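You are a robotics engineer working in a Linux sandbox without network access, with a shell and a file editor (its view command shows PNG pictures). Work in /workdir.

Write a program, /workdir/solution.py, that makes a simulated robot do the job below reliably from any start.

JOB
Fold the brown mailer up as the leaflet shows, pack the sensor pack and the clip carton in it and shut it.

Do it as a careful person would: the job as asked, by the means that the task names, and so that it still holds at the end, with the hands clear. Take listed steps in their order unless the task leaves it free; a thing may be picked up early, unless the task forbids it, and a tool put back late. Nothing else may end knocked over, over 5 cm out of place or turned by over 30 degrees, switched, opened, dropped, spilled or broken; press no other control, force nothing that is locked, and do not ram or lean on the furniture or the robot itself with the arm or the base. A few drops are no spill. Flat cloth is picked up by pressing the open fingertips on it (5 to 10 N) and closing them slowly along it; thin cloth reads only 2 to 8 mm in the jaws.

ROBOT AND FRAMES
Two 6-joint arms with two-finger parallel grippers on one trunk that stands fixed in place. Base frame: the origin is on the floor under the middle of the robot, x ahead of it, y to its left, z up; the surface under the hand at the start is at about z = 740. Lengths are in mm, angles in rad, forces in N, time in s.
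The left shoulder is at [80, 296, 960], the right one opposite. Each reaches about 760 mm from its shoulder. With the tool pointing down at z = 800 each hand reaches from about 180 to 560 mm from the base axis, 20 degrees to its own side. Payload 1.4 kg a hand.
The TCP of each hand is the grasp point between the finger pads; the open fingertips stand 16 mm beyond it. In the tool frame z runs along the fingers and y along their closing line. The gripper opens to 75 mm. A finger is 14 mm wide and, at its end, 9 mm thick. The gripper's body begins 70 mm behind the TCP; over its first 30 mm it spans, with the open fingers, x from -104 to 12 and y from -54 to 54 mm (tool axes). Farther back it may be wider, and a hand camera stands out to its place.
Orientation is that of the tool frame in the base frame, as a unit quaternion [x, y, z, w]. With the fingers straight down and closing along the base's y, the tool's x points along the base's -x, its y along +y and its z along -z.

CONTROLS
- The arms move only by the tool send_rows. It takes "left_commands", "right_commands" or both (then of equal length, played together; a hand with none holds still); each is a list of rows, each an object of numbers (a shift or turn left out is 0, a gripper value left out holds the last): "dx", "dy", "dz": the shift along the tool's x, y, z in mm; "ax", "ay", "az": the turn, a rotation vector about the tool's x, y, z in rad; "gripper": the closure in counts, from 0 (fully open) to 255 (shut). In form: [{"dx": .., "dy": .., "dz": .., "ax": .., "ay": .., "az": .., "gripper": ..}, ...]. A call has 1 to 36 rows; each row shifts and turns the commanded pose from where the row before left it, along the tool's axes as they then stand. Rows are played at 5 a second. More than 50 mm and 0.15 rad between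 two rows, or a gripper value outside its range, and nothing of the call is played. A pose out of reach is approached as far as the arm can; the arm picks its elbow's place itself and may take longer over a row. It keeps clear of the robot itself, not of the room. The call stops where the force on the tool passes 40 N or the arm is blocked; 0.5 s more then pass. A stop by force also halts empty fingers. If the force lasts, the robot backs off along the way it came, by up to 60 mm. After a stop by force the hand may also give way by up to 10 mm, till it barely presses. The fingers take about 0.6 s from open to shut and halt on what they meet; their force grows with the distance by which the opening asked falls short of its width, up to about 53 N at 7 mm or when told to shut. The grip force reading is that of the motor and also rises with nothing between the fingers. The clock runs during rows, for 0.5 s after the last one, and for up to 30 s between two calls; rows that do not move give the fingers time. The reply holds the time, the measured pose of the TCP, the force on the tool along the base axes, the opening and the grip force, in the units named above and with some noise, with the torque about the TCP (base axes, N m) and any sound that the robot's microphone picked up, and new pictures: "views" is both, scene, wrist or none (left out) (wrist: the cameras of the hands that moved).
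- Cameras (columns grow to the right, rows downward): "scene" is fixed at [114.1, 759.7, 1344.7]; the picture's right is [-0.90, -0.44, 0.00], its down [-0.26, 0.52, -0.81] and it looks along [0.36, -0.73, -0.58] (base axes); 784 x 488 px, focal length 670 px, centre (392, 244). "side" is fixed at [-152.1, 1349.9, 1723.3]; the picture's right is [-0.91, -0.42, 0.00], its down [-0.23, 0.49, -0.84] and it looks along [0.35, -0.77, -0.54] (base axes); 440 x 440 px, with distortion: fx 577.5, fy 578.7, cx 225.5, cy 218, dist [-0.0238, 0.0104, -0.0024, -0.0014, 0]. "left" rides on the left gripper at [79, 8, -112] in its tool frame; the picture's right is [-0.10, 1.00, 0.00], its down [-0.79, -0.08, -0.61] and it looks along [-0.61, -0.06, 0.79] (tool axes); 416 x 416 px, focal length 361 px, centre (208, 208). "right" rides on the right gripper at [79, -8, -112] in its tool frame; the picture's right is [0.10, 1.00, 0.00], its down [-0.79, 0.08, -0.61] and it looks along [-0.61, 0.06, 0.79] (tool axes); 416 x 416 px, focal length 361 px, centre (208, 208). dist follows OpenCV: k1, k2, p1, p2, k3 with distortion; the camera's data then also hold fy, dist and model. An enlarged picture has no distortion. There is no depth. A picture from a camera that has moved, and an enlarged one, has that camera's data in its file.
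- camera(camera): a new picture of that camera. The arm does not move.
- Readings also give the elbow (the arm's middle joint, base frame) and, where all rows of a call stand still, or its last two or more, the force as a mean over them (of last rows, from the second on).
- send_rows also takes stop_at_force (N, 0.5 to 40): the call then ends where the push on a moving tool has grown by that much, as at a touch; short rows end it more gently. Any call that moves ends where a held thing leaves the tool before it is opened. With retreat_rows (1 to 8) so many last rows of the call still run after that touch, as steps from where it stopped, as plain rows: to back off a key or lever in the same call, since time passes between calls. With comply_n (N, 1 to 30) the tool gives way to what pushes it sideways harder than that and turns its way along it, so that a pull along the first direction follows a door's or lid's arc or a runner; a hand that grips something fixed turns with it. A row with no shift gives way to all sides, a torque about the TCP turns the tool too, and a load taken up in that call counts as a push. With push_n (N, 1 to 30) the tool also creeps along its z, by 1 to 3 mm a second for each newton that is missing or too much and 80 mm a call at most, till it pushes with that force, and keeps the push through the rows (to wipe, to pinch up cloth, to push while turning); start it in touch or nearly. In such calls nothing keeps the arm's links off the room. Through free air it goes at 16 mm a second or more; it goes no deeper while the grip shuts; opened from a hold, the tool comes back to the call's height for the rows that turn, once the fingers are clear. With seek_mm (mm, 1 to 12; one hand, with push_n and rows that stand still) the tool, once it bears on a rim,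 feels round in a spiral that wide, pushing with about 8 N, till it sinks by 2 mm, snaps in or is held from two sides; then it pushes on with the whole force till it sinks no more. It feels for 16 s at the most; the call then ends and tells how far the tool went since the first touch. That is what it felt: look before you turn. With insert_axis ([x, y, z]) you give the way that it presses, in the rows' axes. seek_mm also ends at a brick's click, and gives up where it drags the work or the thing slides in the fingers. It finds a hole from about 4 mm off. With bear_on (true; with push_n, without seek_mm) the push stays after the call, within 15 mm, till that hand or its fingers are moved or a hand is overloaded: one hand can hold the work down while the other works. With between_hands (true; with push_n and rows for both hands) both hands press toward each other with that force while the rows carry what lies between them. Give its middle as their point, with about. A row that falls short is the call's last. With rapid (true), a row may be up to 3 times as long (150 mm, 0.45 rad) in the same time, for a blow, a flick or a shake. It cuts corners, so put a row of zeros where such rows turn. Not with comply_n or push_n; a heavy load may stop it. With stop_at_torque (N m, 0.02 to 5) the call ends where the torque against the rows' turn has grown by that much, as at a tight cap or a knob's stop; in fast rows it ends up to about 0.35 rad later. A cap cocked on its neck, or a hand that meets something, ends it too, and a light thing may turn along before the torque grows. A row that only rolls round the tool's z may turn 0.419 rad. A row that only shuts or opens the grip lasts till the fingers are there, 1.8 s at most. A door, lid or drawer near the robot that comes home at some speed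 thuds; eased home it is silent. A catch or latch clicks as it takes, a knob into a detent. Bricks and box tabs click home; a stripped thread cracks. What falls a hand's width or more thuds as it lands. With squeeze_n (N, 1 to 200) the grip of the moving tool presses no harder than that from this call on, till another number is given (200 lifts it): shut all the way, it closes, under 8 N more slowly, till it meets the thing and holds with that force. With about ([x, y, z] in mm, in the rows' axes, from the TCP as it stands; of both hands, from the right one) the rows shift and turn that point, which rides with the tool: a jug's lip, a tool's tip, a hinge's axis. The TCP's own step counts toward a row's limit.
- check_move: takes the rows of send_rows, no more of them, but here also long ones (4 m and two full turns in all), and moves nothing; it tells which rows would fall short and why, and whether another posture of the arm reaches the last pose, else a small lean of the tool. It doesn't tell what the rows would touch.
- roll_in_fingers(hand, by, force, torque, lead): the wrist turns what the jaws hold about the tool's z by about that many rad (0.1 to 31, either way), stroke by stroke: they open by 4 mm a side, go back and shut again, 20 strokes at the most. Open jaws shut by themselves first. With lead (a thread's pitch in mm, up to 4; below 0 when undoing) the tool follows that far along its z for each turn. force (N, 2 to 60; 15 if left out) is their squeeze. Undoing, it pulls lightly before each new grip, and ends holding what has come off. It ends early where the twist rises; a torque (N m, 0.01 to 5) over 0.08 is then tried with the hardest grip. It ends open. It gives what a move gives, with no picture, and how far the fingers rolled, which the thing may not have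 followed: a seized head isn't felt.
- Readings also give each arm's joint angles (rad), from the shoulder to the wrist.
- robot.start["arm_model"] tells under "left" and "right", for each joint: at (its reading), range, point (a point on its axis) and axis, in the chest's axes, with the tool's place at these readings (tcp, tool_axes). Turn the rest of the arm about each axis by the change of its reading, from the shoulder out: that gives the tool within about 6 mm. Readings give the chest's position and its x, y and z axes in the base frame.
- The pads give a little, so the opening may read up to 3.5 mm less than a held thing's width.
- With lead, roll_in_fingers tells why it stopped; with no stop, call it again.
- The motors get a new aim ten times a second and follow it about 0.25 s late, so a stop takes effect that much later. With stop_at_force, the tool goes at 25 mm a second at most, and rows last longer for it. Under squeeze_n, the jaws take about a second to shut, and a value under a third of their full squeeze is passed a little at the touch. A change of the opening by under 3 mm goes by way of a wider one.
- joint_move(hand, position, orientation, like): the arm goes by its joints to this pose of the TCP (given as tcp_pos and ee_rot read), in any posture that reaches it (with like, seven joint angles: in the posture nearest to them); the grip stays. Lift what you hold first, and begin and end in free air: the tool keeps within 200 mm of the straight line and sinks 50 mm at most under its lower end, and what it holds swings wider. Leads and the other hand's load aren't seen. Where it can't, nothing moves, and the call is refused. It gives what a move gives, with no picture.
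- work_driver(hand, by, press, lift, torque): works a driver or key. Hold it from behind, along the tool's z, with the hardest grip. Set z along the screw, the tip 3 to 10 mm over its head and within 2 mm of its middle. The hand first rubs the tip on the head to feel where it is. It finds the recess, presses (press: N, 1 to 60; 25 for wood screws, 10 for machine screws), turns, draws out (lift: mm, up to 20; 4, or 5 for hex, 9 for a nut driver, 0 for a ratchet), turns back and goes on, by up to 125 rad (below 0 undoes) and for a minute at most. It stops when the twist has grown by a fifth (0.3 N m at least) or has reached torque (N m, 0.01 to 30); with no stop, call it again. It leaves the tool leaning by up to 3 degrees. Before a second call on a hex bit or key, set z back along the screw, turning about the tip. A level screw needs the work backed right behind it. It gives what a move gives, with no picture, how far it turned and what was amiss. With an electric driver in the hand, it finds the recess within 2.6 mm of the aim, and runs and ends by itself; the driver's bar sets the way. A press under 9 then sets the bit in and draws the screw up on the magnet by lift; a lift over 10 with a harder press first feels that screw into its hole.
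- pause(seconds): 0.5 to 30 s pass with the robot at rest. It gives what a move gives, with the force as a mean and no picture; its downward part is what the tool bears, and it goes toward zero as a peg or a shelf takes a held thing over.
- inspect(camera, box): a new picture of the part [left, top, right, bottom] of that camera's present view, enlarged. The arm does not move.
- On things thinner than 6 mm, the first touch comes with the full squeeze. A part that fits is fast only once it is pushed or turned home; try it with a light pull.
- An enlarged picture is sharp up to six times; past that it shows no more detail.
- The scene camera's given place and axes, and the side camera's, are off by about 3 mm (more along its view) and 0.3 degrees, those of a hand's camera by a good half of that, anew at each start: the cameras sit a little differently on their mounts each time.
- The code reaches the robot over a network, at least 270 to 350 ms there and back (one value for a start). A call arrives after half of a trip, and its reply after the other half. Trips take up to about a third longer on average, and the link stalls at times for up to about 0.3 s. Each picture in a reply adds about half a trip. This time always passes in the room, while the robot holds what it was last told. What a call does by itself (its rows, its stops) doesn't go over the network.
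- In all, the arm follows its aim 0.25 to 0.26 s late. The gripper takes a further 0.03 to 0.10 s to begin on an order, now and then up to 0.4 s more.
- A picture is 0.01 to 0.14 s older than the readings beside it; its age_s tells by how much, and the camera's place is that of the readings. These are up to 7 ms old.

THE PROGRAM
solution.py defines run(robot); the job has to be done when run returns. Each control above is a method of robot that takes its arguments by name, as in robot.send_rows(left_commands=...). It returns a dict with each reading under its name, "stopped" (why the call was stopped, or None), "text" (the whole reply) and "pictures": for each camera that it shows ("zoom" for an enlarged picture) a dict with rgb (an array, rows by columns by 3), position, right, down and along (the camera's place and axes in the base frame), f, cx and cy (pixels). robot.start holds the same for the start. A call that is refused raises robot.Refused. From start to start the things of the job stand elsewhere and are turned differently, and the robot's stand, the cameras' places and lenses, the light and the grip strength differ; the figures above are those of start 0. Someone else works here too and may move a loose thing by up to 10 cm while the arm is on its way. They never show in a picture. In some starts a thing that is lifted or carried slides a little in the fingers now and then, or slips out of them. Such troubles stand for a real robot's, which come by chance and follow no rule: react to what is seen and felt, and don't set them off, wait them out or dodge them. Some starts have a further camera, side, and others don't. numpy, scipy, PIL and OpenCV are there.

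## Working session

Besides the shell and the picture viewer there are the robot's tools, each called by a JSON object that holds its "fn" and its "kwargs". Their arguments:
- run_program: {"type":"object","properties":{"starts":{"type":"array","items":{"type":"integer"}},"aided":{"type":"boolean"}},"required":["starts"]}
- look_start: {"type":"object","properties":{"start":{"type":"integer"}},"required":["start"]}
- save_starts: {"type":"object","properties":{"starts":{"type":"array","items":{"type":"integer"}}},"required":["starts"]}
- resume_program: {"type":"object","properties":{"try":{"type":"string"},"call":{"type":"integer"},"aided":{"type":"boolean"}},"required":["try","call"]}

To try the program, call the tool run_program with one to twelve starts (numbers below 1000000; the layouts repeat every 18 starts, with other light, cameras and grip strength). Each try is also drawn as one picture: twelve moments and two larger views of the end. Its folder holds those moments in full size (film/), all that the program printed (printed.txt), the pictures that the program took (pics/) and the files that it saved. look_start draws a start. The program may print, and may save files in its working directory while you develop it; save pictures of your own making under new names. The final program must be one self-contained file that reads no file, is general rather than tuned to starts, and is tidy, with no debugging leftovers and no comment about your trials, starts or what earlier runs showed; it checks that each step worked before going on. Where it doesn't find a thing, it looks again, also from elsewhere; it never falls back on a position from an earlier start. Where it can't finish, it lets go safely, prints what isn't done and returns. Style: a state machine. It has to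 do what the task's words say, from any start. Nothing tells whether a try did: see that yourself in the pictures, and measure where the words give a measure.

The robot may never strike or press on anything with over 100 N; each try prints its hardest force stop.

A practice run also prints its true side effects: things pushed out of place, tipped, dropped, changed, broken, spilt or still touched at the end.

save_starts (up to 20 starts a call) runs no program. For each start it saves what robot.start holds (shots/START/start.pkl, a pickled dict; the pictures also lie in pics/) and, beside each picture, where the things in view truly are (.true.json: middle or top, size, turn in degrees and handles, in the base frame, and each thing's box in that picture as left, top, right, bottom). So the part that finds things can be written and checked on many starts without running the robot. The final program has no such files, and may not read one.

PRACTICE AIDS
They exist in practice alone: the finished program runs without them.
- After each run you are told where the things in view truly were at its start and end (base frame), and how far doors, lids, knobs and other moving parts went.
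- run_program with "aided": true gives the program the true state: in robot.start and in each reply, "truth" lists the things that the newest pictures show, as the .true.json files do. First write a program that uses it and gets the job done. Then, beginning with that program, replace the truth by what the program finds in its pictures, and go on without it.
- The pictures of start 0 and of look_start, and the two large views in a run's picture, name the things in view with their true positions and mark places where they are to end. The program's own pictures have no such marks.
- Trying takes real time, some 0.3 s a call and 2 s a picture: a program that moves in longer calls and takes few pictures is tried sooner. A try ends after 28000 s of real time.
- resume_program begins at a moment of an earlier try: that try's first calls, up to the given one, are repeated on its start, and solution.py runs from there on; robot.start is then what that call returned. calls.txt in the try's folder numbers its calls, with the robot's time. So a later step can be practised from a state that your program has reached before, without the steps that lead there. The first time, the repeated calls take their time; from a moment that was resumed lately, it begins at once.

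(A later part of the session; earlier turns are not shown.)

```bash
cd /workdir && sed -n 275,690p src/f_job.py
```

```text
    def prying_plan(self):
        return self.front_plan((-8, -18), lambda wall, R: [wall.edge(R, 0, 12), wall.edge(R, 52), wall.edge(R, 52, 30).shifted(40 * UP)], 52)

    def raising_plan(self):
        return self.front_plan((35, 18, 0), lambda wall, R: [wall.face(R, 20, 42).shifted(15 * wall.out)] + wall.arc(R, 20, 118, 42)[::3], 118)

    def pry_front(self):
        room, hand, wall, R, hold = self.prying_plan()
        if min(room, self.raising_plan()[0]) < 12:
            return self.drag_blank()
        self.touch_down(OTHER[hand], hold, 11)
        self.pry(hand, wall, R, 52, (3, 4.2, 5)[self.visits['pry front wall'] % 3])
        self.box = self.box.folded(front=20)

    def raise_front(self):
        """Folds the front wall so far that it stays up as a handle."""
        room, hand, wall, R, hold = self.raising_plan()
        if room < 0:
            return self.drag_blank()
        hands, start = self.hands, wall.face(R, wall.rest, 42, 0)
        self.touch_down(OTHER[hand], hold, 10)
        self.travel(hand, start.shifted(18 * wall.out + 45 * UP))
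        hands.move(10, **{hand: start.shifted(12 * wall.out)})
        hands.move(4, settle=1, **{hand: wall.arc(R, wall.rest, 118, 42)})
        say('118', hand)
        hands.move(8, **{hand: wall.arc(R, 118, 55, 44, 0)})
        hands.move(15, **{hand: hands.goal[hand].shifted(15 * wall.out + 60 * UP)})
        self.box = self.box.folded(front=58)
        self.rise(OTHER[hand])

    def drag_blank(self):
        """Pushes the flat blank by an edge, so that its front wall comes where the hands have room."""
        box, things, options = self.box, self.obstacles(), []
        if box.angle['back'] > 50:
            raise Snag('the mailer lies out of reach')
        flat, middle = box.points(), box.points().mean(0)
        for name in ('innerR', 'innerL', 'wingR', 'wingL', 'tuck'):
            for point, normal in zip(*rim(PANELS[name][3], 20)):
                p, d = box.at(*point[:2]), -box.way(*normal)
                if cdist([p - 22 * d], flat).min() < 19:
                    continue
                spin = np.cross(p - middle, d)[2] / 130 ** 2
                shift = 90 / (1 + (130 * spin) ** 2)
                after = box.moved(middle + shift * d + rot_z(shift * spin) @ (box.centre - middle), box.yaw + np.degrees(shift * spin))
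                edge = after.at(0, -111)
                cost = np.hypot(edge[0] - 400, max(0, abs(edge[1]) - 250)) + 5 * max(0, after.points()[:, 0].max() + 10 - self.depth)
                options += [(hand, Way(p, R, at=support(R, d)), d, after, cost)
                            for hand in SIDE for R in (tool(heading(d), tilt, roll) for tilt in (-8, 5) for roll in (90, -90))]

        def score(option):
            hand, way, d, _, cost = option
            room = self.least_room(hand, [way.shifted(-14 * d), way.shifted(90 * d)], 0, things)
            return 10 * min(room - 25, 0) - 200 * max(0, d @ compliance(hand, way) @ UP) - cost

        (hand, way, d, after, _), _ = best(options, score)
        self.touch_down(hand, way.shifted(-14 * d), 3, 50)
        self.hands.move(4, settle=1, **{hand: [way.shifted(s * d, 2.5 * d - 3 * UP) for s in (0, 90)]})
        say('dragged', hand)
        self.hands.move(6, **{hand: way.shifted(80 * d + 6 * UP)})
        self.rise(hand)
        self.box = after

    def wall_opening(self):
        """How wide the fingers open for the front wall; once the side walls hold it, less will do."""
        return 30 if max(self.tabs.values()) else 55

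    def pinch_front(self, hand, x, roll, skew):
        """Takes hold of the raised front wall and sets it upright."""
        hands, box, opening = self.hands, self.box, self.wall_opening()

        def grasp(lean):
            way = wall_grasp(box, x, roll, skew, 0, lean)
            return way.shifted(box.way(0, 1) * (box.local(box.on('front', x, -93))[1] - box.local(way.tcp())[1]))

        lean = np.clip(box.angle['front'] - 90, -25, 10)
        share, _ = best((1, 0.5, 0), lambda u: min(self.least_room(hand, [grasp(u * lean), grasp(u * lean).backed(55)], opening), 12) + u)
        way = grasp(share * lean)
        hands.grip(**{hand: opening})
        self.travel(hand, way.backed(55))
        hands.move(10, settle=1, **{hand: way})
        hands.grip(30, **{hand: 0})
        hands.move(8, **{hand: wall_grasp(box, x, roll, skew)})
        say('pinched', hand)

    def carry(self, goal):
        """Takes the mailer by its front wall toward the goal, as far as a wrist allows, keeping it off the leaflet."""
        box, places = self.box, []
        for u in np.linspace(0, 1, 11):
            place = box.moved(box.centre + u * (goal.centre - box.centre), box.yaw + u * wrap(goal.yaw - box.yaw))
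            x, _, z = place.points().T
            over = (x - (z - TABLE_Z) / 2).max() + 12 - self.depth if 0 < u < 1 else 0
            places.append(place.moved(place.centre - [max(over, 0), 0, 0], place.yaw))
        things = self.obstacles()
        behind = box.local(things)[:, 1]

        def reach(plan):
            hand, *grasp = plan
            rooms = [self.least_room(hand, [w, w.backed(55)], 40) for w in (wall_grasp(place, *grasp) for place in places)]
            first = (self.clearance(hand, wall_grasp(box, *grasp), self.wall_opening(), things[behind > y]) + more for y, more in ((-35, 12), (60, -12)))
            rooms = np.minimum.accumulate(rooms + [-99]).clip(max=min(first))
            count = (rooms > 15).sum()
            return count + np.clip(rooms[count - 1], 0, 50) / 60 + (30 - abs(grasp[2]) + abs(grasp[0])) / 500

        (hand, *grasp), count = best(product(SIDE, (-40, 0, 40), (0, 180), (-15, 0, 15, 30)), reach)
        say('carry %s %s %.1f' % (hand, grasp, count))
        if count < 2:
            return self.drag_blank()
        ways = [wall_grasp(place, *grasp) for place in places[:int(count)]]
        self.pinch_front(hand, *grasp)
        self.hands.move(12, settle=2, **{hand: [w.shifted(3 * UP) for w in ways] + ways[-1:]})
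        self.box = places[int(count) - 1].folded(front=max(box.angle['front'], 65))
        self.let_go(hand, self.wall_opening() - 15)

    # ---- the front and back walls, with the lid lying to one side

    def folding_place(self):
        s = -1 if abs(self.box.yaw) < 90 else 1
        return Placed((np.clip(self.depth - 215, 378, 392), 135 * s), 90 + 90 * s)

    def hands_at_walls(self):
        """The hands on the side of the front wall and of the lid, and the roll that points their fingers ahead."""
        return ('right', 'left', 0) if abs(self.box.yaw) < 90 else ('left', 'right', 180)

    def fold_back_wall(self):
        """Holds the back wall down and swings the base up against it."""
        hands, box, (hand, holder, roll) = self.hands, self.box, self.hands_at_walls()

        def arc(start, end, load=1.0):
            ways = []
            for a in np.linspace(start, end, int(abs(end - start) / 10) + 2):
                ray, normal = (box.way(0, -np.cos(np.radians(t)), np.sin(np.radians(t))) for t in (a, a + 90))
                push = 0.022 * a * normal - np.interp(a, (30, 85, 110, 150), (0, 7.5, 7.5, 3.5)) * ray
                ways.append(wall_grasp(box, 0, roll, 35, a, 25 * max(0, a - 85) / 63).shifted(0, load * push))
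            return ways

        upright = np.array([box.at(x, 53.5 + z / 8, z) for x in range(-200, 201, 10) for z in range(5, 110, 10)])
        hold, _ = self.holding_way(holder, [box.at(x, 85, 2) for x in (-40, 0, 40)], arc(0, 95)[::2], upright)
        self.pinch_front(hand, 0, roll, 35)
        self.touch_down(holder, hold, 10)
        hands.move(8, settle=1, **{hand: arc(0, 95)})
        say(95, hand)
        self.rise(holder, 15)
        hands.move(20, **{holder: hands.goal[holder].shifted(box.way(0, 120, 30))})
        self.rest(holder)
        hands.move(6, settle=1, **{hand: arc(95, 148)})
        say(148, hand)
        hands.wait(3)
        hands.move(8, settle=1, **{hand: arc(148, 70, 0.5)})
        hands.move(8, settle=1, **{hand: arc(70, 0, 0) + [wall_grasp(box, 0, roll, 35, 0, 25).shifted(0, -2 * UP)]})
        hands.move(8, settle=1, **{hand: wall_grasp(box, 0, roll, 35, 0, -15)})
        self.box = box.folded(back=68, front=55)
        self.let_go(hand)

    def lean_lid_back(self):
        """Creases the lid backward, out of the hands' way, and with it pushes the back wall far past the upright."""
        hands, box, (holder, hand, roll) = self.hands, self.box, self.hands_at_walls()

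        def grasp(back, lid, *moments):
            shape = box.folded(back=back, lid=lid)
            turn, crease = rot(np.radians(-min(42, 90 - back - lid)) * box.way(1, 0)), shape.on('lid', 0, 216.2)
            push = linkage_push(crease, [shape.on('back', 0, y) for y in (53.5, 111.4)], moments, box.way(1, 0))
            return Way(crease + 14 * turn @ UP, turn @ tool(box.yaw + roll, 35), push)

        def through(*marks):
            return [grasp(*m) for a, b in zip(marks, marks[1:]) for m in np.linspace(a, b, 4)[1:]]

        back, lid = box.angle['back'], box.angle['lid']
        start = grasp(back, lid, 0, 0)
        fold = through((back, lid, 0, 0), (back - 8, min(lid, 0) - 10, -30, -25), (back + 12, -45, 20, -55),
                       (115, -72, 100, -80), (140, -80, 150, -85), (158, -84, 260, -90))
        hold, _ = self.holding_way(holder, [box.at(x, -32, 2) for x in (-50, 0, 50)], fold[::2], self.obstacles(box.folded(back=158, lid=-84)))
        self.touch_down(holder, hold, 10)
        hands.grip(**{hand: 55})
        self.travel(hand, start.backed(70))
        hands.move(12, settle=1, **{hand: start})
        hands.grip(30, **{hand: 0})
        say('tuck', hand)
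        hands.move(5, settle=1, **{hand: fold})
        say('down', hand)
        hands.wait(8)
        hands.move(8, settle=1, **{hand: through((158, -84, 100, -50), (120, -70, 50, -40), (86, -44, 0, 0))})
        self.box = box.folded(back=83, lid=-43, back_earR=-19, back_earL=-19)
        self.let_go(hand)
        self.rise(holder)

    def fold_front_wall(self):
        """Folds the front wall so far past the upright that it springs back to it."""
        hands, box, (hand, holder, _) = self.hands, self.box, self.hands_at_walls()
        wall = Flap(box, 'front', -35 * SIDE[hand])
        R, _ = best((wall.turn(45, roll) for roll in (90, -90)), lambda R: self.least_room(hand, wall.arc(R, 45, 150, 44)))
        points = [box.at(x * SIDE[hand], y, 2) for x in (60, 40) for y in (0, 10)]
        hold, _ = self.holding_way(holder, points, wall.arc(R, 45, 120, 44)[::2], self.obstacles(box.folded(front=120)))
        self.touch_down(holder, hold, 9)
        start = wall.face(R, wall.rest, 44, 0)
        self.travel(hand, start.shifted(40 * wall.out + 30 * UP))
        hands.move(12, **{hand: start.shifted(10 * wall.out)})
        hands.move(5, settle=1, **{hand: wall.arc(R, wall.rest, 125, 44, 1, 0.3)})
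        self.rise(holder, 100)
        self.rest(holder)
        hands.move(4, settle=1, **{hand: [wall.face(R, a, r, 1, 0.6) for a, r in ((135, 42), (150, 38))]})
        hands.move(4, settle=1, **{hand: hands.goal[hand].shifted(0, -7 * UP)})
        say('front', hand)
        hands.wait(8)
        hands.move(6, **{hand: wall.arc(R, 150, 80, 44, 0)})
        hands.move(12, **{hand: hands.goal[hand].shifted(30 * wall.out + 50 * UP)})
        self.box = box.folded(front=86)

    # ---- the ears and the side walls, with the lid away from the robot

    def fold_ears(self, side):
        """Folds the ears of one side so far round that they spring back to the side's crease.

        The other hand presses on the base with open fingers, which also keep the walls from leaning in."""
        hands, box, hand, s = self.hands, self.box, HAND_AT[side], SIGN[side]
        R = tool(box.yaw + 90 + 90 * s, 46)

        def contact(ear, angle, radius, off=0.0):
            normal = ear.ray(angle + 90)
            push = (not off) * 0.7 * ear.moment(angle) / radius * normal
            return Way(ear.hinge + radius * ear.ray(angle) - (1 + off) * normal, R, push, support(R, normal))

        hands.grip(**{OTHER[hand]: 69})
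        self.touch_down(OTHER[hand], Way(box.at(-45 * s, 0, 2), tool(box.yaw + 90 - 90 * s, 25), at=(7, 0, 16)), 9)
        for wall, along in (('back', -15), ('front', 15)):
            name = wall + '_ear' + side
            if box.angle[name] > 82:
                continue
            first, ear = (Flap(shape, name, along) for shape in (box, box.folded(**{wall: 85})))
            start = contact(first, first.rest, 44, 12)
            start = start.shifted(max(0, TABLE_Z + 13 - (start.tcp() + R @ sole(R))[2]) * UP)
            self.travel(hand, start.shifted(box.way(35 * s, 0, 25)))
            hands.move(15, **{hand: [start.shifted(box.way(30 * s, 0, 0)), start]})
            sweep = [contact(ear, a, np.interp(a, (0, 80), (42, 31))) for a in np.linspace(ear.rest, 158, 13)]
            hands.move(6, settle=1, **{hand: sweep})
            say('ear', hand)
            hands.wait(9)
            hands.move(8, **{hand: [contact(ear, a, 31, 0.1) for a in (140, 120, 100, 80)] + [contact(ear, 70, 31, 8)]})
            hands.move(20, **{hand: hands.goal[hand].shifted(box.way(45 * s, 0, 45))})
            self.box = self.box.folded(**{name: 90})
        self.rise(OTHER[hand], 90)

    def press_ear(self, side, wall, R):
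        """Presses an ear down onto the base, which stands its wall upright."""
        box, hand, d = self.box, HAND_AT[side], 1 if wall == 'back' else -1
        ways = [Way(box.folded(**{wall: angle}).on(wall + '_ear' + side, SIGN[side] * 121, d * 100.5), R, -force * UP, (-7 * d, 0, 16))
                for angle, force in zip(np.linspace(box.angle[wall], 92, 4), (0, 1.5, 2.5, 4))]
        self.travel(hand, ways[0].shifted(30 * UP))
        self.hands.move(5, settle=2, **{hand: ways})
        say(wall, hand)

    def release_ear(self, hand, wall):
        self.hands.move(5, **{hand: [self.hands.goal[hand].shifted(self.box.way(0, y if wall == 'back' else -y, z)) for y, z in ((3, 3), (8, 19))]})
        self.hands.move(15, **{hand: self.hands.goal[hand].shifted(30 * UP)})
        self.box = self.box.folded(**{wall: 85})

    def square_walls(self, side):
        for wall in ('back', 'front'):
            if self.box.angle[wall] < 85:
                self.press_ear(side, wall, leaning(self.box, 0, 0))
                self.release_ear(HAND_AT[side], wall)

    def hold_base(self, side, work):
        holder = OTHER[HAND_AT[side]]
        points = [self.box.at(SIGN[side] * x, 0, 2) for x in (-10, -30)]
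        self.touch_down(holder, self.holding_way(holder, points, work, self.obstacles())[0], 11)

    def pry_side(self, side):
        panel = Flap(self.box, 'inner' + side)
        R = panel.turn(-8, -90 * SIGN[side])
        self.hold_base(side, [panel.edge(R, 0, 12), panel.edge(R, 62)])
        self.pry(HAND_AT[side], panel, R, 62, (4, 3)[self.visits['pry side ' + side] % 2])
        self.box = self.box.folded(**{'top' + side: 14, 'inner' + side: 6})

    def roll_side(self, side):
        """Rolls a side panel over the ears and locks it; if its tabs do not take, lets it spring back clear of the fingers."""
        hands, hand, heard = self.hands, HAND_AT[side], self.hands.clicks
        if self.box.angle['outer' + side] < 75:
            self.tabs[side] = 0
        try:
            self.curl_side(side)
            self.seat_tabs(hand, heard + 2 - self.tabs[side])
        finally:
            self.tabs[side] += hands.clicks - heard
            if self.tabs[side] < 2 and hands.point(hand)[2] < TABLE_Z + 70:
                hands.grip(**{hand: 75})
                hands.move(6, **{hand: hands.goal[hand].shifted(self.box.way(20 * SIGN[side], 0, 4))})
            self.rise(hand, 80)
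        if hands.point(OTHER[hand])[2] < TABLE_Z + 70:
            self.release_ear(OTHER[hand], 'back')

    def curl_side(self, side):
        """Pushes the side panel up and over, till the fingers stand astride the double wall.

        The other hand holds the base at first, and then keeps the back wall upright by its far ear."""
        hands, box, hand, s, far = self.hands, self.box, HAND_AT[side], SIGN[side], 'RL'.replace(side, '')
        ways = [Way(box.at(78 * s, -8, 22), tool(box.yaw + 90, 12), opening=20)]
        if box.angle['top' + side] + box.angle['inner' + side] > 150:
            hands.grip(**{hand: 44})
            self.travel(hand, ways[0].backed(60))
        else:
            ways = rolling_ways(box, side) + ways
            self.hold_base(side, ways[:-4])
            self.travel(hand, ways[0].shifted(box.way(30 * s, 0, 10)))
            hands.move(10, **{hand: ways[0].shifted(box.way(10 * s, 0, 0))})
            hands.move(5, settle=1, **{hand: ways[:-4]})
            say('up', hand)
            self.rise(OTHER[hand], 90)
        ear, other = box.on('back_ear' + far, -s * 121, 100.5), [arm_balls(hand, w.tcp(), w.R, w.opening) for w in ways[-5:]]
        R, room = best((leaning(box, -s * lean, forward) for lean in (0, 10, 20) for forward in (0, 12)),
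                       lambda R: min(self.room(OTHER[hand], Way(ear, R), 0, (), other), 30) - 30 * (1 + R[2, 2]))
        say('ear holder %.0f' % room)
        if box.angle['outer' + far] < 30 and room > 12:
            self.press_ear(far, 'back', R)
        else:
            self.rest(OTHER[hand])
        for way in ways[-4:]:
            try:
                hands.move(4, **{hand: way})
            except Slip:
                hands.move(4, **{hand: way})
        say('over', hand)
        self.box = box.folded(**dict.fromkeys(SIDE_WALL[side], 90))

    def seat_tabs(self, hand, clicks):
        """Squeezes the double wall till its tabs stand over the slots, then drags the inner wall down till they have clicked."""
        hands, R = self.hands, self.hands.goal[hand].R
        for squeeze, push in ((8, 15), (11, 20), (5, 12)):
            hands.grip(45, **{hand: 0})
            grasp = Way(hands.point(hand), R)
            say('squeezed', hand)
            hands.grip(squeeze, **{hand: 0})
            try:
                hands.move(4, settle=2, **{hand: grasp.shifted(-3 * UP, -push * UP)})
            except Snag as snag:
                print('pushing the tabs home:', snag)
            hands.move(8, **{hand: Way(hands.point(hand), R)})
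            hands.grip(**{hand: 20})
            hands.move(6, **{hand: grasp})
            if hands.clicks >= clicks:
                return

    # ---- the items

    def move_item(self, name, goal):
        """Takes an item across its width and lays it down at the goal."""
        hands, width, place = self.hands, ITEM_SIZE[name][1], self.items[name]

        def grasp(place, flip, tilt):
            R = tool(place.yaw + flip, tilt)
            return Way(place.at(0, 0, 7), R, at=(sole(R)[0], 0, 16))

        def hover(way):
            return way.shifted(70 * UP + 30 * way.R[:, 0] * [1, 1, 0])

        def score(option):
            hand, flip, end_flip, tilt = option
            take, leave = grasp(place, flip, tilt), grasp(goal, end_flip, tilt)
            rooms = (self.least_room(hand, [take, take.shifted(70 * UP), hover(take)], 75, things),
                     self.least_room(hand, [leave, leave.shifted(78 * UP)], width + 7, things))
            return min(*rooms, 25) - abs(tilt) / 10

        things = np.vstack([self.box.raised()] + [item_points(*item) for item in self.items.items() if item[0] != name])
        (hand, flip, end_flip, tilt), room = best(product(SIDE, (0, 180), (0, 180), (0, 8, 18, 30, -15, -28)), score)
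        say('pick %s %s %.0f' % (hand, tilt, room))
        self.rest(OTHER[hand])
        hands.grip(**{hand: 75})
        for _ in range(3):
            self.travel(hand, hover(grasp(place, flip, tilt)))
            seen = self.spot(name, self.eyes.hand_views(hand))
            if not seen:
                raise Snag('the %s is no longer where it was' % name)
            flip += 180 * (abs(wrap(seen.yaw - place.yaw)) > 90)
            still, place = seen.near(place, 20, 15, 180), seen
            self.items[name] = place
            if still:
                break
        take, leave = grasp(place, flip, tilt), grasp(goal, end_flip, tilt).shifted(2 * UP)
        hands.move(14, settle=1, **{hand: [take.shifted(40 * UP), take]})
        hands.grip(15, **{hand: 0})
        say('held', hand)
        if abs(hands.gap(hand) - width) > 7:
            raise Snag('the fingers missed the %s' % name)
        self.load[hand] = (item_points(name, self.items.pop(name)) - 17 * UP - take.tcp()) @ take.R
        try:
            hands.move(20, **{hand: take.shifted(70 * UP)})
            self.travel(hand, leave.shifted(76 * UP))
            if abs(hands.gap(hand) - width) > 7:
                raise Snag('the %s slipped out' % name)
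        except Snag:
            if hands.gap(hand) > width - 7 and hands.reply[hand + '_grip_force'] > 5:
                self.travel(hand, take.shifted(60 * UP))
                hands.move(12, **{hand: take})
            raise
        finally:
            del self.load[hand]
            self.items[name] = Placed(hands.point(hand), place.yaw)
        self.items[name] = goal
        hands.move(8, settle=2, **{hand: leave.shifted(66 * UP)})
        hands.move(10, settle=1, **{hand: leave})
        hands.grip(**{hand: width + 7})
        say('laid', hand)
        self.rise(hand, 76)

    def park(self, name):
        """Lays an item aside, clear of the blank and of the hands' work."""
        s = np.sign(self.find(name).centre[1])
        things = np.vstack([item_points(*item) for item in self.items.items() if item[0] != name] + [self.box.points()])
        spots = [Placed((x, s * y), 0) for x in (370, 410, 450, 490) for y in (410, 435, 460)]
        self.move_item(name, best(spots, lambda p: min(cdist(item_points(name, p), things).min(), 90) - np.hypot(*(p.centre[:2] - (410, 410 * s))) / 4)[0])
        self.find(name)

    def note_packed(self, name):
        """Looks whether the item lies in the box, clear of the places of the wings and the tuck flap."""
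        corners = self.box.local(item_points(name, self.find(name)))[:, :2]
        if (np.abs(corners - [0, 4]) < (65, 39.5)).all():
            self.contents.append(name)
```

```bash
cd /workdir && cat src/c_model.py src/e_plan.py
```

```text
# ---------------------------------------------------------------- the mailer and the items
# The mailer's frame lies in the middle of its base: x toward its right wall, y toward its back wall and lid.

SIGN = {'R': 1.0, 'L': -1.0}
HAND_AT = {'R': 'right', 'L': 'left'}
ITEM_SIZE = {'sensor pack': (105.0, 50.0, 17.0), 'clip carton': (75.0, 46.0, 17.0)}
# The height of an item's face, and its look: the colour of its ground, and rectangles (x, y, length, width, colour) on that.
ITEM_FACE = {
    'sensor pack': (13.0, (50, 43, 42), [(x, *cell) for x in (-33, 0, 33) for cell in (
        (11, 26, 15, (68, 85, 148)), (-2.5, 26, 11, (170, 146, 138)), (-13, 26, 10, (130, 112, 107)))]),
    'clip carton': (17.0, (105, 115, 120), [(0, 0, 75, 46, (215, 209, 200)), (0, 14.5, 75, 17, (55, 95, 180)), (0, 14.5, 63, 7, (150, 168, 205)),
                                            (-20, -6, 24, 6, (165, 160, 155)), (15.5, -7.5, 29, 15, (160, 157, 155))]),
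}


def die_cut():
    """For each panel of the blank: its parent, a point and the axis of its crease, and its outline."""
    notch = [(10 * np.cos(a), -111.3 + 10 * np.sin(a)) for a in np.linspace(np.pi, 0, 6)]
    corner = [(51.5 + 22 * np.cos(a), 246.3 + 22 * np.sin(a)) for a in np.linspace(0, np.pi / 2, 5)]
    ear = [(83.3, 55.5), (129.5, 55.5), (133, 59.5), (133, 93.5), (108.5, 107.5), (83.3, 109.5)]
    panels = {
        'base': (None, (0, 0), (1, 0), [(85.7, -53.5), (85.7, 53.5), (-85.7, 53.5), (-85.7, -53.5)]),
        'front': ('base', (0, -53.5), (-1, 0), [(83.3, -111.3), (83.3, -53.5), (-83.3, -53.5), (-83.3, -111.3)] + notch),
        'back': ('base', (0, 53.5), (1, 0), [(83.3, 53.5), (83.3, 111.4), (-83.3, 111.4), (-83.3, 53.5)]),
        'lid': ('back', (0, 111.4), (1, 0), [(77.6, 111.4), (77.6, 216.2), (-77.6, 216.2), (-77.6, 111.4)]),
        'tuck': ('lid', (0, 216.2), (1, 0), [(73.5, 216.2)] + corner + [(-x, y) for x, y in corner[::-1]] + [(-73.5, 216.2)]),
    }
    for side, s in (('R', 1), ('L', -1)):
        flaps = {
            'front_ear': ('front', 83.3, [(x, -y) for x, y in ear[::-1]]),
            'back_ear': ('back', 83.3, ear),
            'outer': ('base', 85.7, [(85.7, -54.3), (143.8, -54.3), (143.8, 54.3), (85.7, 54.3)]),
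            'top': ('outer' + side, 143.8, [(143.8, -51.3), (148.8, -51.1), (148.8, 51.1), (143.8, 51.3)]),
            'inner': ('top' + side, 148.8, [(148.8, -51.1), (205, -48.5), (205, 48.5), (148.8, 51.1)]),
            'wing': ('lid', 77.6, [(77.6, 113), (88, 115), (103, 125), (116, 140.5), (127.3, 158), (127.3, 194), (77.6, 211)]),
        }
        for name, (parent, x, outline) in flaps.items():
            panels[name + side] = (parent, (s * x, 0), (0, -s), [(s * u, v) for u, v in outline][::s])
    return {name: (parent, np.array([*hinge, 1.0]), np.array([*axis, 0.0]), np.array(outline, float))
            for name, (parent, hinge, axis, outline) in panels.items()}


def inside(poly, pts):
    a, b = poly, np.roll(poly, -1, 0)
    x, y = pts[..., 0, None], pts[..., 1, None]
    crossings = ((a[:, 1] > y) != (b[:, 1] > y)) & (x < (b[:, 0] - a[:, 0]) * (y - a[:, 1]) / (b[:, 1] - a[:, 1] + 1e-12) + a[:, 0])
    return crossings.sum(-1) % 2 == 1


def rim(poly, gap):
    """Points along an outline, and its outward normals there."""
    pts, normals = [], []
    for a, b in zip(poly, np.roll(poly, -1, 0)):
        n, t = max(1, round(np.linalg.norm(b - a) / gap)), unit(b - a)
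        pts += [(*(a + (b - a) * (i + 0.5) / n), 1.0) for i in range(n)]
        normals += [(t[1], -t[0], 0.0)] * n
    return np.array(pts), np.array(normals)


def surface(poly, gap=10.0):
    """Points all over a panel."""
    grid = np.array(list(product(*[np.arange(a + gap / 2, b, gap) for a, b in zip(poly.min(0), poly.max(0))], [1.0]))).reshape(-1, 3)
    return np.vstack([rim(poly, 0.7 * gap)[0], grid[inside(poly, grid)]])


def panel_map():
    """A picture of the flat blank, a pixel to the mm, that holds each panel's number."""
    picture = np.full((600, 600), -1, np.int32)
    for number, (*_, outline) in enumerate(PANELS.values()):
        cv2.fillPoly(picture, [np.round(outline[:, ::-1] + 300).astype(np.int32)], number)
    return picture


def panel_at(x, y):
    return PANEL_MAP[np.clip(x + 300.5, 0, 599).astype(int), np.clip(y + 300.5, 0, 599).astype(int)]


def branch(name):
    """A panel and all that hang on it."""
    return [name] + [panel for child, (parent, *_) in PANELS.items() if parent == name for panel in branch(child)]


def on_crease(name, pts):
    _, hinge, axis, outline = PANELS[name]
    along, across = (pts - hinge) @ axis, (pts - hinge) @ np.cross(UP, axis)
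    span = (outline - hinge[:2]) @ axis[:2]
    return (np.abs(across) < 0.1) & (span.min() < along) & (along < span.max())


@lru_cache
def panel_edges(name, flat):
    """Points and directions of the edges that a panel shows: all but its own crease and those of the flat panels on it."""
    pts, normals = RIMS[name]
    shown = ~np.any([on_crease(panel, pts) for panel in flat + (name,) * (name != 'base')] + [np.zeros(len(pts), bool)], 0)
    return pts[shown], np.cross(UP, normals[shown])


PANELS = die_cut()
FLAPS = [name for name in PANELS if 'ear' in name or 'wing' in name or name == 'tuck']
PANEL_MAP = panel_map()
SURFACES = {name: surface(panel[3]) for name, panel in PANELS.items()}
RIMS = {name: rim(panel[3], 3.5) for name, panel in PANELS.items()}


class Placed:
    """Something that lies flat at a place, turned by yaw."""

    def __init__(self, centre, yaw, z=TABLE_Z):
        self.centre, self.yaw = np.array([centre[0], centre[1], z], float), wrap(yaw)

    def axes(self):
        return rot_z(np.radians(self.yaw))

    def way(self, x, y, z=0.0):
        return self.axes() @ [x, y, z]

    def at(self, x, y, z=0.0):
        return self.centre + self.way(x, y, z)

    def local(self, p):
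        return (p - self.centre) @ self.axes()

    def near(self, other, mm, degrees, period=360):
        return np.linalg.norm(self.centre - other.centre) < mm and abs(wrap(self.yaw - other.yaw, period)) < degrees


class Mailer(Placed):
    """Where the mailer lies and how far each panel is folded."""

    def __init__(self, centre, yaw, angle=None):
        super().__init__(centre, yaw)
        self.angle = dict(angle or dict.fromkeys(PANELS, 0.0))

    def folded(self, **angles):
        return Mailer(self.centre, self.yaw, {**self.angle, **angles})

    def bend(self, name):
        """A panel's angle; for an inner wall, together with that of the narrow top strip on which it hangs."""
        return self.angle[name] + (self.angle[PANELS[name][0]] if name.startswith('inner') else 0)

    def bent(self, name, angle):
        if not name.startswith('inner'):
            return self.folded(**{name: angle})
        top = min(0.8 * angle, 88)
        return self.folded(**{PANELS[name][0]: top, name: angle - top})

    def moved(self, centre, yaw):
        return Mailer(centre, yaw, self.angle)

    def frames(self, names=PANELS):
        """For these panels, the turn and shift that take the flat outline to its place in the room."""
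        @lru_cache
        def frame(name):
            parent, hinge, axis, _ = PANELS[name]
            if not parent:
                return self.axes(), self.centre
            (R, t), turn = frame(parent), rot(axis * np.radians(self.angle[name]))
            return R @ turn, t + R @ (hinge - turn @ hinge)

        return {name: frame(name) for name in names}

    def on(self, name, x, y, z=1.0):
        R, t = self.frames([name])[name]
        return t + R @ [x, y, z]

    def normal(self, name):
        """The normal of a panel's inner face."""
        return self.frames([name])[name][0][:, 2]

    def points(self):
        return np.vstack([t + SURFACES[name] @ R.T for name, (R, t) in self.frames().items()])

    def edges(self, name):
        return panel_edges(name, tuple(child for child, (parent, *_) in PANELS.items() if parent == name and abs(self.angle[child]) < 20))

    def raised(self):
        pts = self.points()
        return pts[pts[:, 2] > TABLE_Z + 4]


def item_points(name, place):
    """Points over the top of an item."""
    length, width, height = ITEM_SIZE[name]
    return np.array([place.at(length * u, width * v, height) for u in np.linspace(-0.5, 0.5, 7) for v in (-0.5, 0, 0.5)])


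# ---------------------------------------------------------------- shaping the moves

CREASE_STIFFNESS = 0.0135


def support(R, direction):
    """The point of the shut fingertips that leads when they move in this direction."""
    x, y, _ = np.tanh(8 * (direction @ R))
    return np.array([7 * x, 9 * y, 16.0])


def sole(R):
    return support(R, -UP)


def tool_gap(way, opening, cloud):
    """The least distance from the gripper, apart from its very tips, to these points."""
    x, y, z = ((cloud - way.tcp()) @ way.R).T
    s, y = 16 - z, np.abs(y)
    between = opening / 2 - y if opening else -y - 99
    fingers = 16 - s, s - 81, x - 7, -(x + 7 + s) / 1.41, y - opening / 2 - np.interp(s, (25, 81), (9, 29)), between
    body = 81 - s, s - 118, x - 12, -x - 104, y - max(45, opening / 2 + 17)
    wrist = 103 - s, s - 230, np.hypot(x + 44, y) - 32
    camera = 112 - s, s - 160, -x, x - 103, y - 28
    return min(np.max(part, 0).min() for part in (fingers, body, wrist, camera))


def looking_at(target, R, distance):
    """The pose in which the hand's camera looks past the fingertips at `target` from this far."""
    return Way(np.asarray(target) - distance * R @ unit([-0.5, 0.0, 0.86]), R, at=(79.0, 0.0, -112.0))


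def leaning(box, sideways, forward, roll=0):
    """The tool pointing down, its wrist leaning toward the mailer's right and toward its front (degrees)."""
    return rot(box.way(0, np.radians(sideways))) @ tool(box.yaw + 90, forward, roll)


def on_face(box, name, x, y, R, force):
    """The fingertips pressing on a panel's outer face."""
    return Way(box.on(name, x, y, 0), R, force * box.normal(name), support(R, box.normal(name)))


def wall_grasp(box, x, roll, skew, raised=0.0, lean=0.0):
    """The pinch on the upright front wall, with the base raised about the back crease and the wall leaning back."""
    crease = box.at(x, 53.5 - 107 * np.cos(np.radians(raised)), 1 + 107 * np.sin(np.radians(raised)))
    turn = rot(np.radians(-lean) * box.way(1, 0))
    return Way(crease + 30 * turn @ UP, turn @ tool(box.yaw + roll, skew))


def wing_grasp(box, side, skew, flip):
    """The pinch on a wing, with the fingers pointing down its crease and, by skew, toward it."""
    s, (R, _) = SIGN[side], box.frames(['wing' + side])['wing' + side]
    y, z = s * flip * R[:, 2], R @ [-s * np.sin(np.radians(skew)), -np.cos(np.radians(skew)), 0]
    return Way(box.on('wing' + side, s * 110, 183), np.c_[np.cross(y, z), y, z], at=(0, 0, 3))


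def linkage_push(point, creases, moments, axis):
    """The force at a point that gives these moments (N mm) at two parallel creases."""
    levers = np.cross(axis, point - np.array(creases))
    return levers.T @ np.linalg.solve(levers @ levers.T + 40 * np.eye(2), moments)


class Flap:
    """A panel turning on its crease, seen in the section that lies `along` mm from the middle of the crease."""

    def __init__(self, box, name, along=0.0):
        parent, hinge, axis, outline = PANELS[name]
        (R, t), out = box.frames()[parent], np.cross(UP, axis)
        depth = (outline - hinge[:2]) @ out[:2]
        span = outline[np.abs(depth) < 1] @ np.abs(axis[:2])
        self.hinge = t + R @ (hinge + np.abs(axis) * (span.mean() + along))
        self.out, self.up, self.length = R @ out, R[:, 2], depth.max()
        self.stiffness, self.rest = CREASE_STIFFNESS * np.ptp(span), box.angle[name]

    def moment(self, angle):
        return self.stiffness * np.clip(angle - self.rest, 0, 0.45 * angle + 4)

    def ray(self, angle):
        return np.cos(np.radians(angle)) * self.out + np.sin(np.radians(angle)) * self.up

    def turn(self, tilt, roll, skew=0):
        """The tool with the flat of its fingers toward the crease, leaning away from it by tilt and along it by skew."""
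        return rot(np.radians(skew) * self.out) @ tool(heading(-self.out), tilt, roll)

    def face(self, R, angle, radius, load=1.0, bite=0.0):
        """The fingertips on the panel's outer face; while it is flatter than the fingers, its edge lies on their flat."""
        normal = self.ray(angle + 90)
        if normal @ R[:, 2] < 0:
            grip = 2.5 * np.clip(-4 * (normal @ R[:, 2]) - 2.2, 0, 1) * self.ray(angle)
            at = support(R, -self.out) - (self.length - radius) * UP
            return Way(self.hinge + self.length * self.ray(angle), R, load * (self.moment(angle) / self.length * normal - grip), at)
        push = load * self.moment(angle) / radius * (normal - bite * self.ray(angle))
        return Way(self.hinge + radius * self.ray(angle) - normal, R, push, support(R, normal - 0.5 * self.out * (angle < 90)))

    def arc(self, R, start, end, radius, load=1.0, bite=0.0):
        return [self.face(R, a, radius, load, bite) for a in np.linspace(start, end, int(abs(end - start) / 12) + 2)]

    def edge(self, R, angle, beyond=0.0, down=0.0, inward=0.0):
        """The fingertips against the panel's free edge."""
        push = -down * UP - inward * self.ray(angle) + self.moment(angle) / self.length * self.ray(angle + 90)
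        return Way(self.hinge + (self.length + beyond) * self.ray(angle) - UP, R, push, support(R, -self.out))


def rolling_ways(box, side):
    """The ways that push a side panel up and curl it over the ears; halfway the other finger comes to lie on the outer wall."""
    s = SIGN[side]

    def contact(outer, curl, lean, opening=None):
        top = min(0.8 * curl, 100)
        shape = box.folded(**{'outer' + side: outer, 'top' + side: top, 'inner' + side: curl - top})
        R, normal = leaning(box, s * lean, 10 * (outer + curl > 190)), shape.normal('inner' + side)
        inward, steep = np.sign(box.way(-s, 0) @ R[:, 1]), normal @ R[:, 2] > 0
        point = shape.on('inner' + side, s * (188 if steep else 205), -5, 0)
        if opening is None:
            opening = (shape.on('outer' + side, s * 120, 0, 0) - point) @ box.way(s, 0) / np.cos(np.radians(lean))
        at = (0, inward * (opening / 2 + 4.5) + 4.5 * np.tanh(8 * normal @ R[:, 1]), 16 if steep else 1)
        creases, moments = [shape.on('outer' + side, s * x, 0) for x in (85.7, 143.8)], (0.66 * outer + 6, 0.62 * top + 6)
        push = linkage_push(point, creases, moments, box.way(0, -s)) * min(1, outer / 40) if outer + curl < 160 else -2 * UP
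        return Way(point, R, push, at, opening)

    outer, curl = box.angle['outer' + side], box.angle['top' + side] + box.angle['inner' + side]
    marks = [(28, 36, 42, 0), (44, 42, 42, 30), (60, 46, 42, 64), (78, 52, 42, 64), (92, 62, 42, 64),
             (95, 76, 36), (95, 92, 27), (93, 108, 14), (91, 124, 0), (90, 140, 0)]
    marks = [(max(m[0], outer), max(m[1], curl), *m[2:]) for m in marks if m[0] + m[1] > min(outer + curl + 25, 190)]
    return [contact(*m) for m in [(outer, curl, 42, 0), (outer + 12, curl + 8, 42, 0)] + marks]
```

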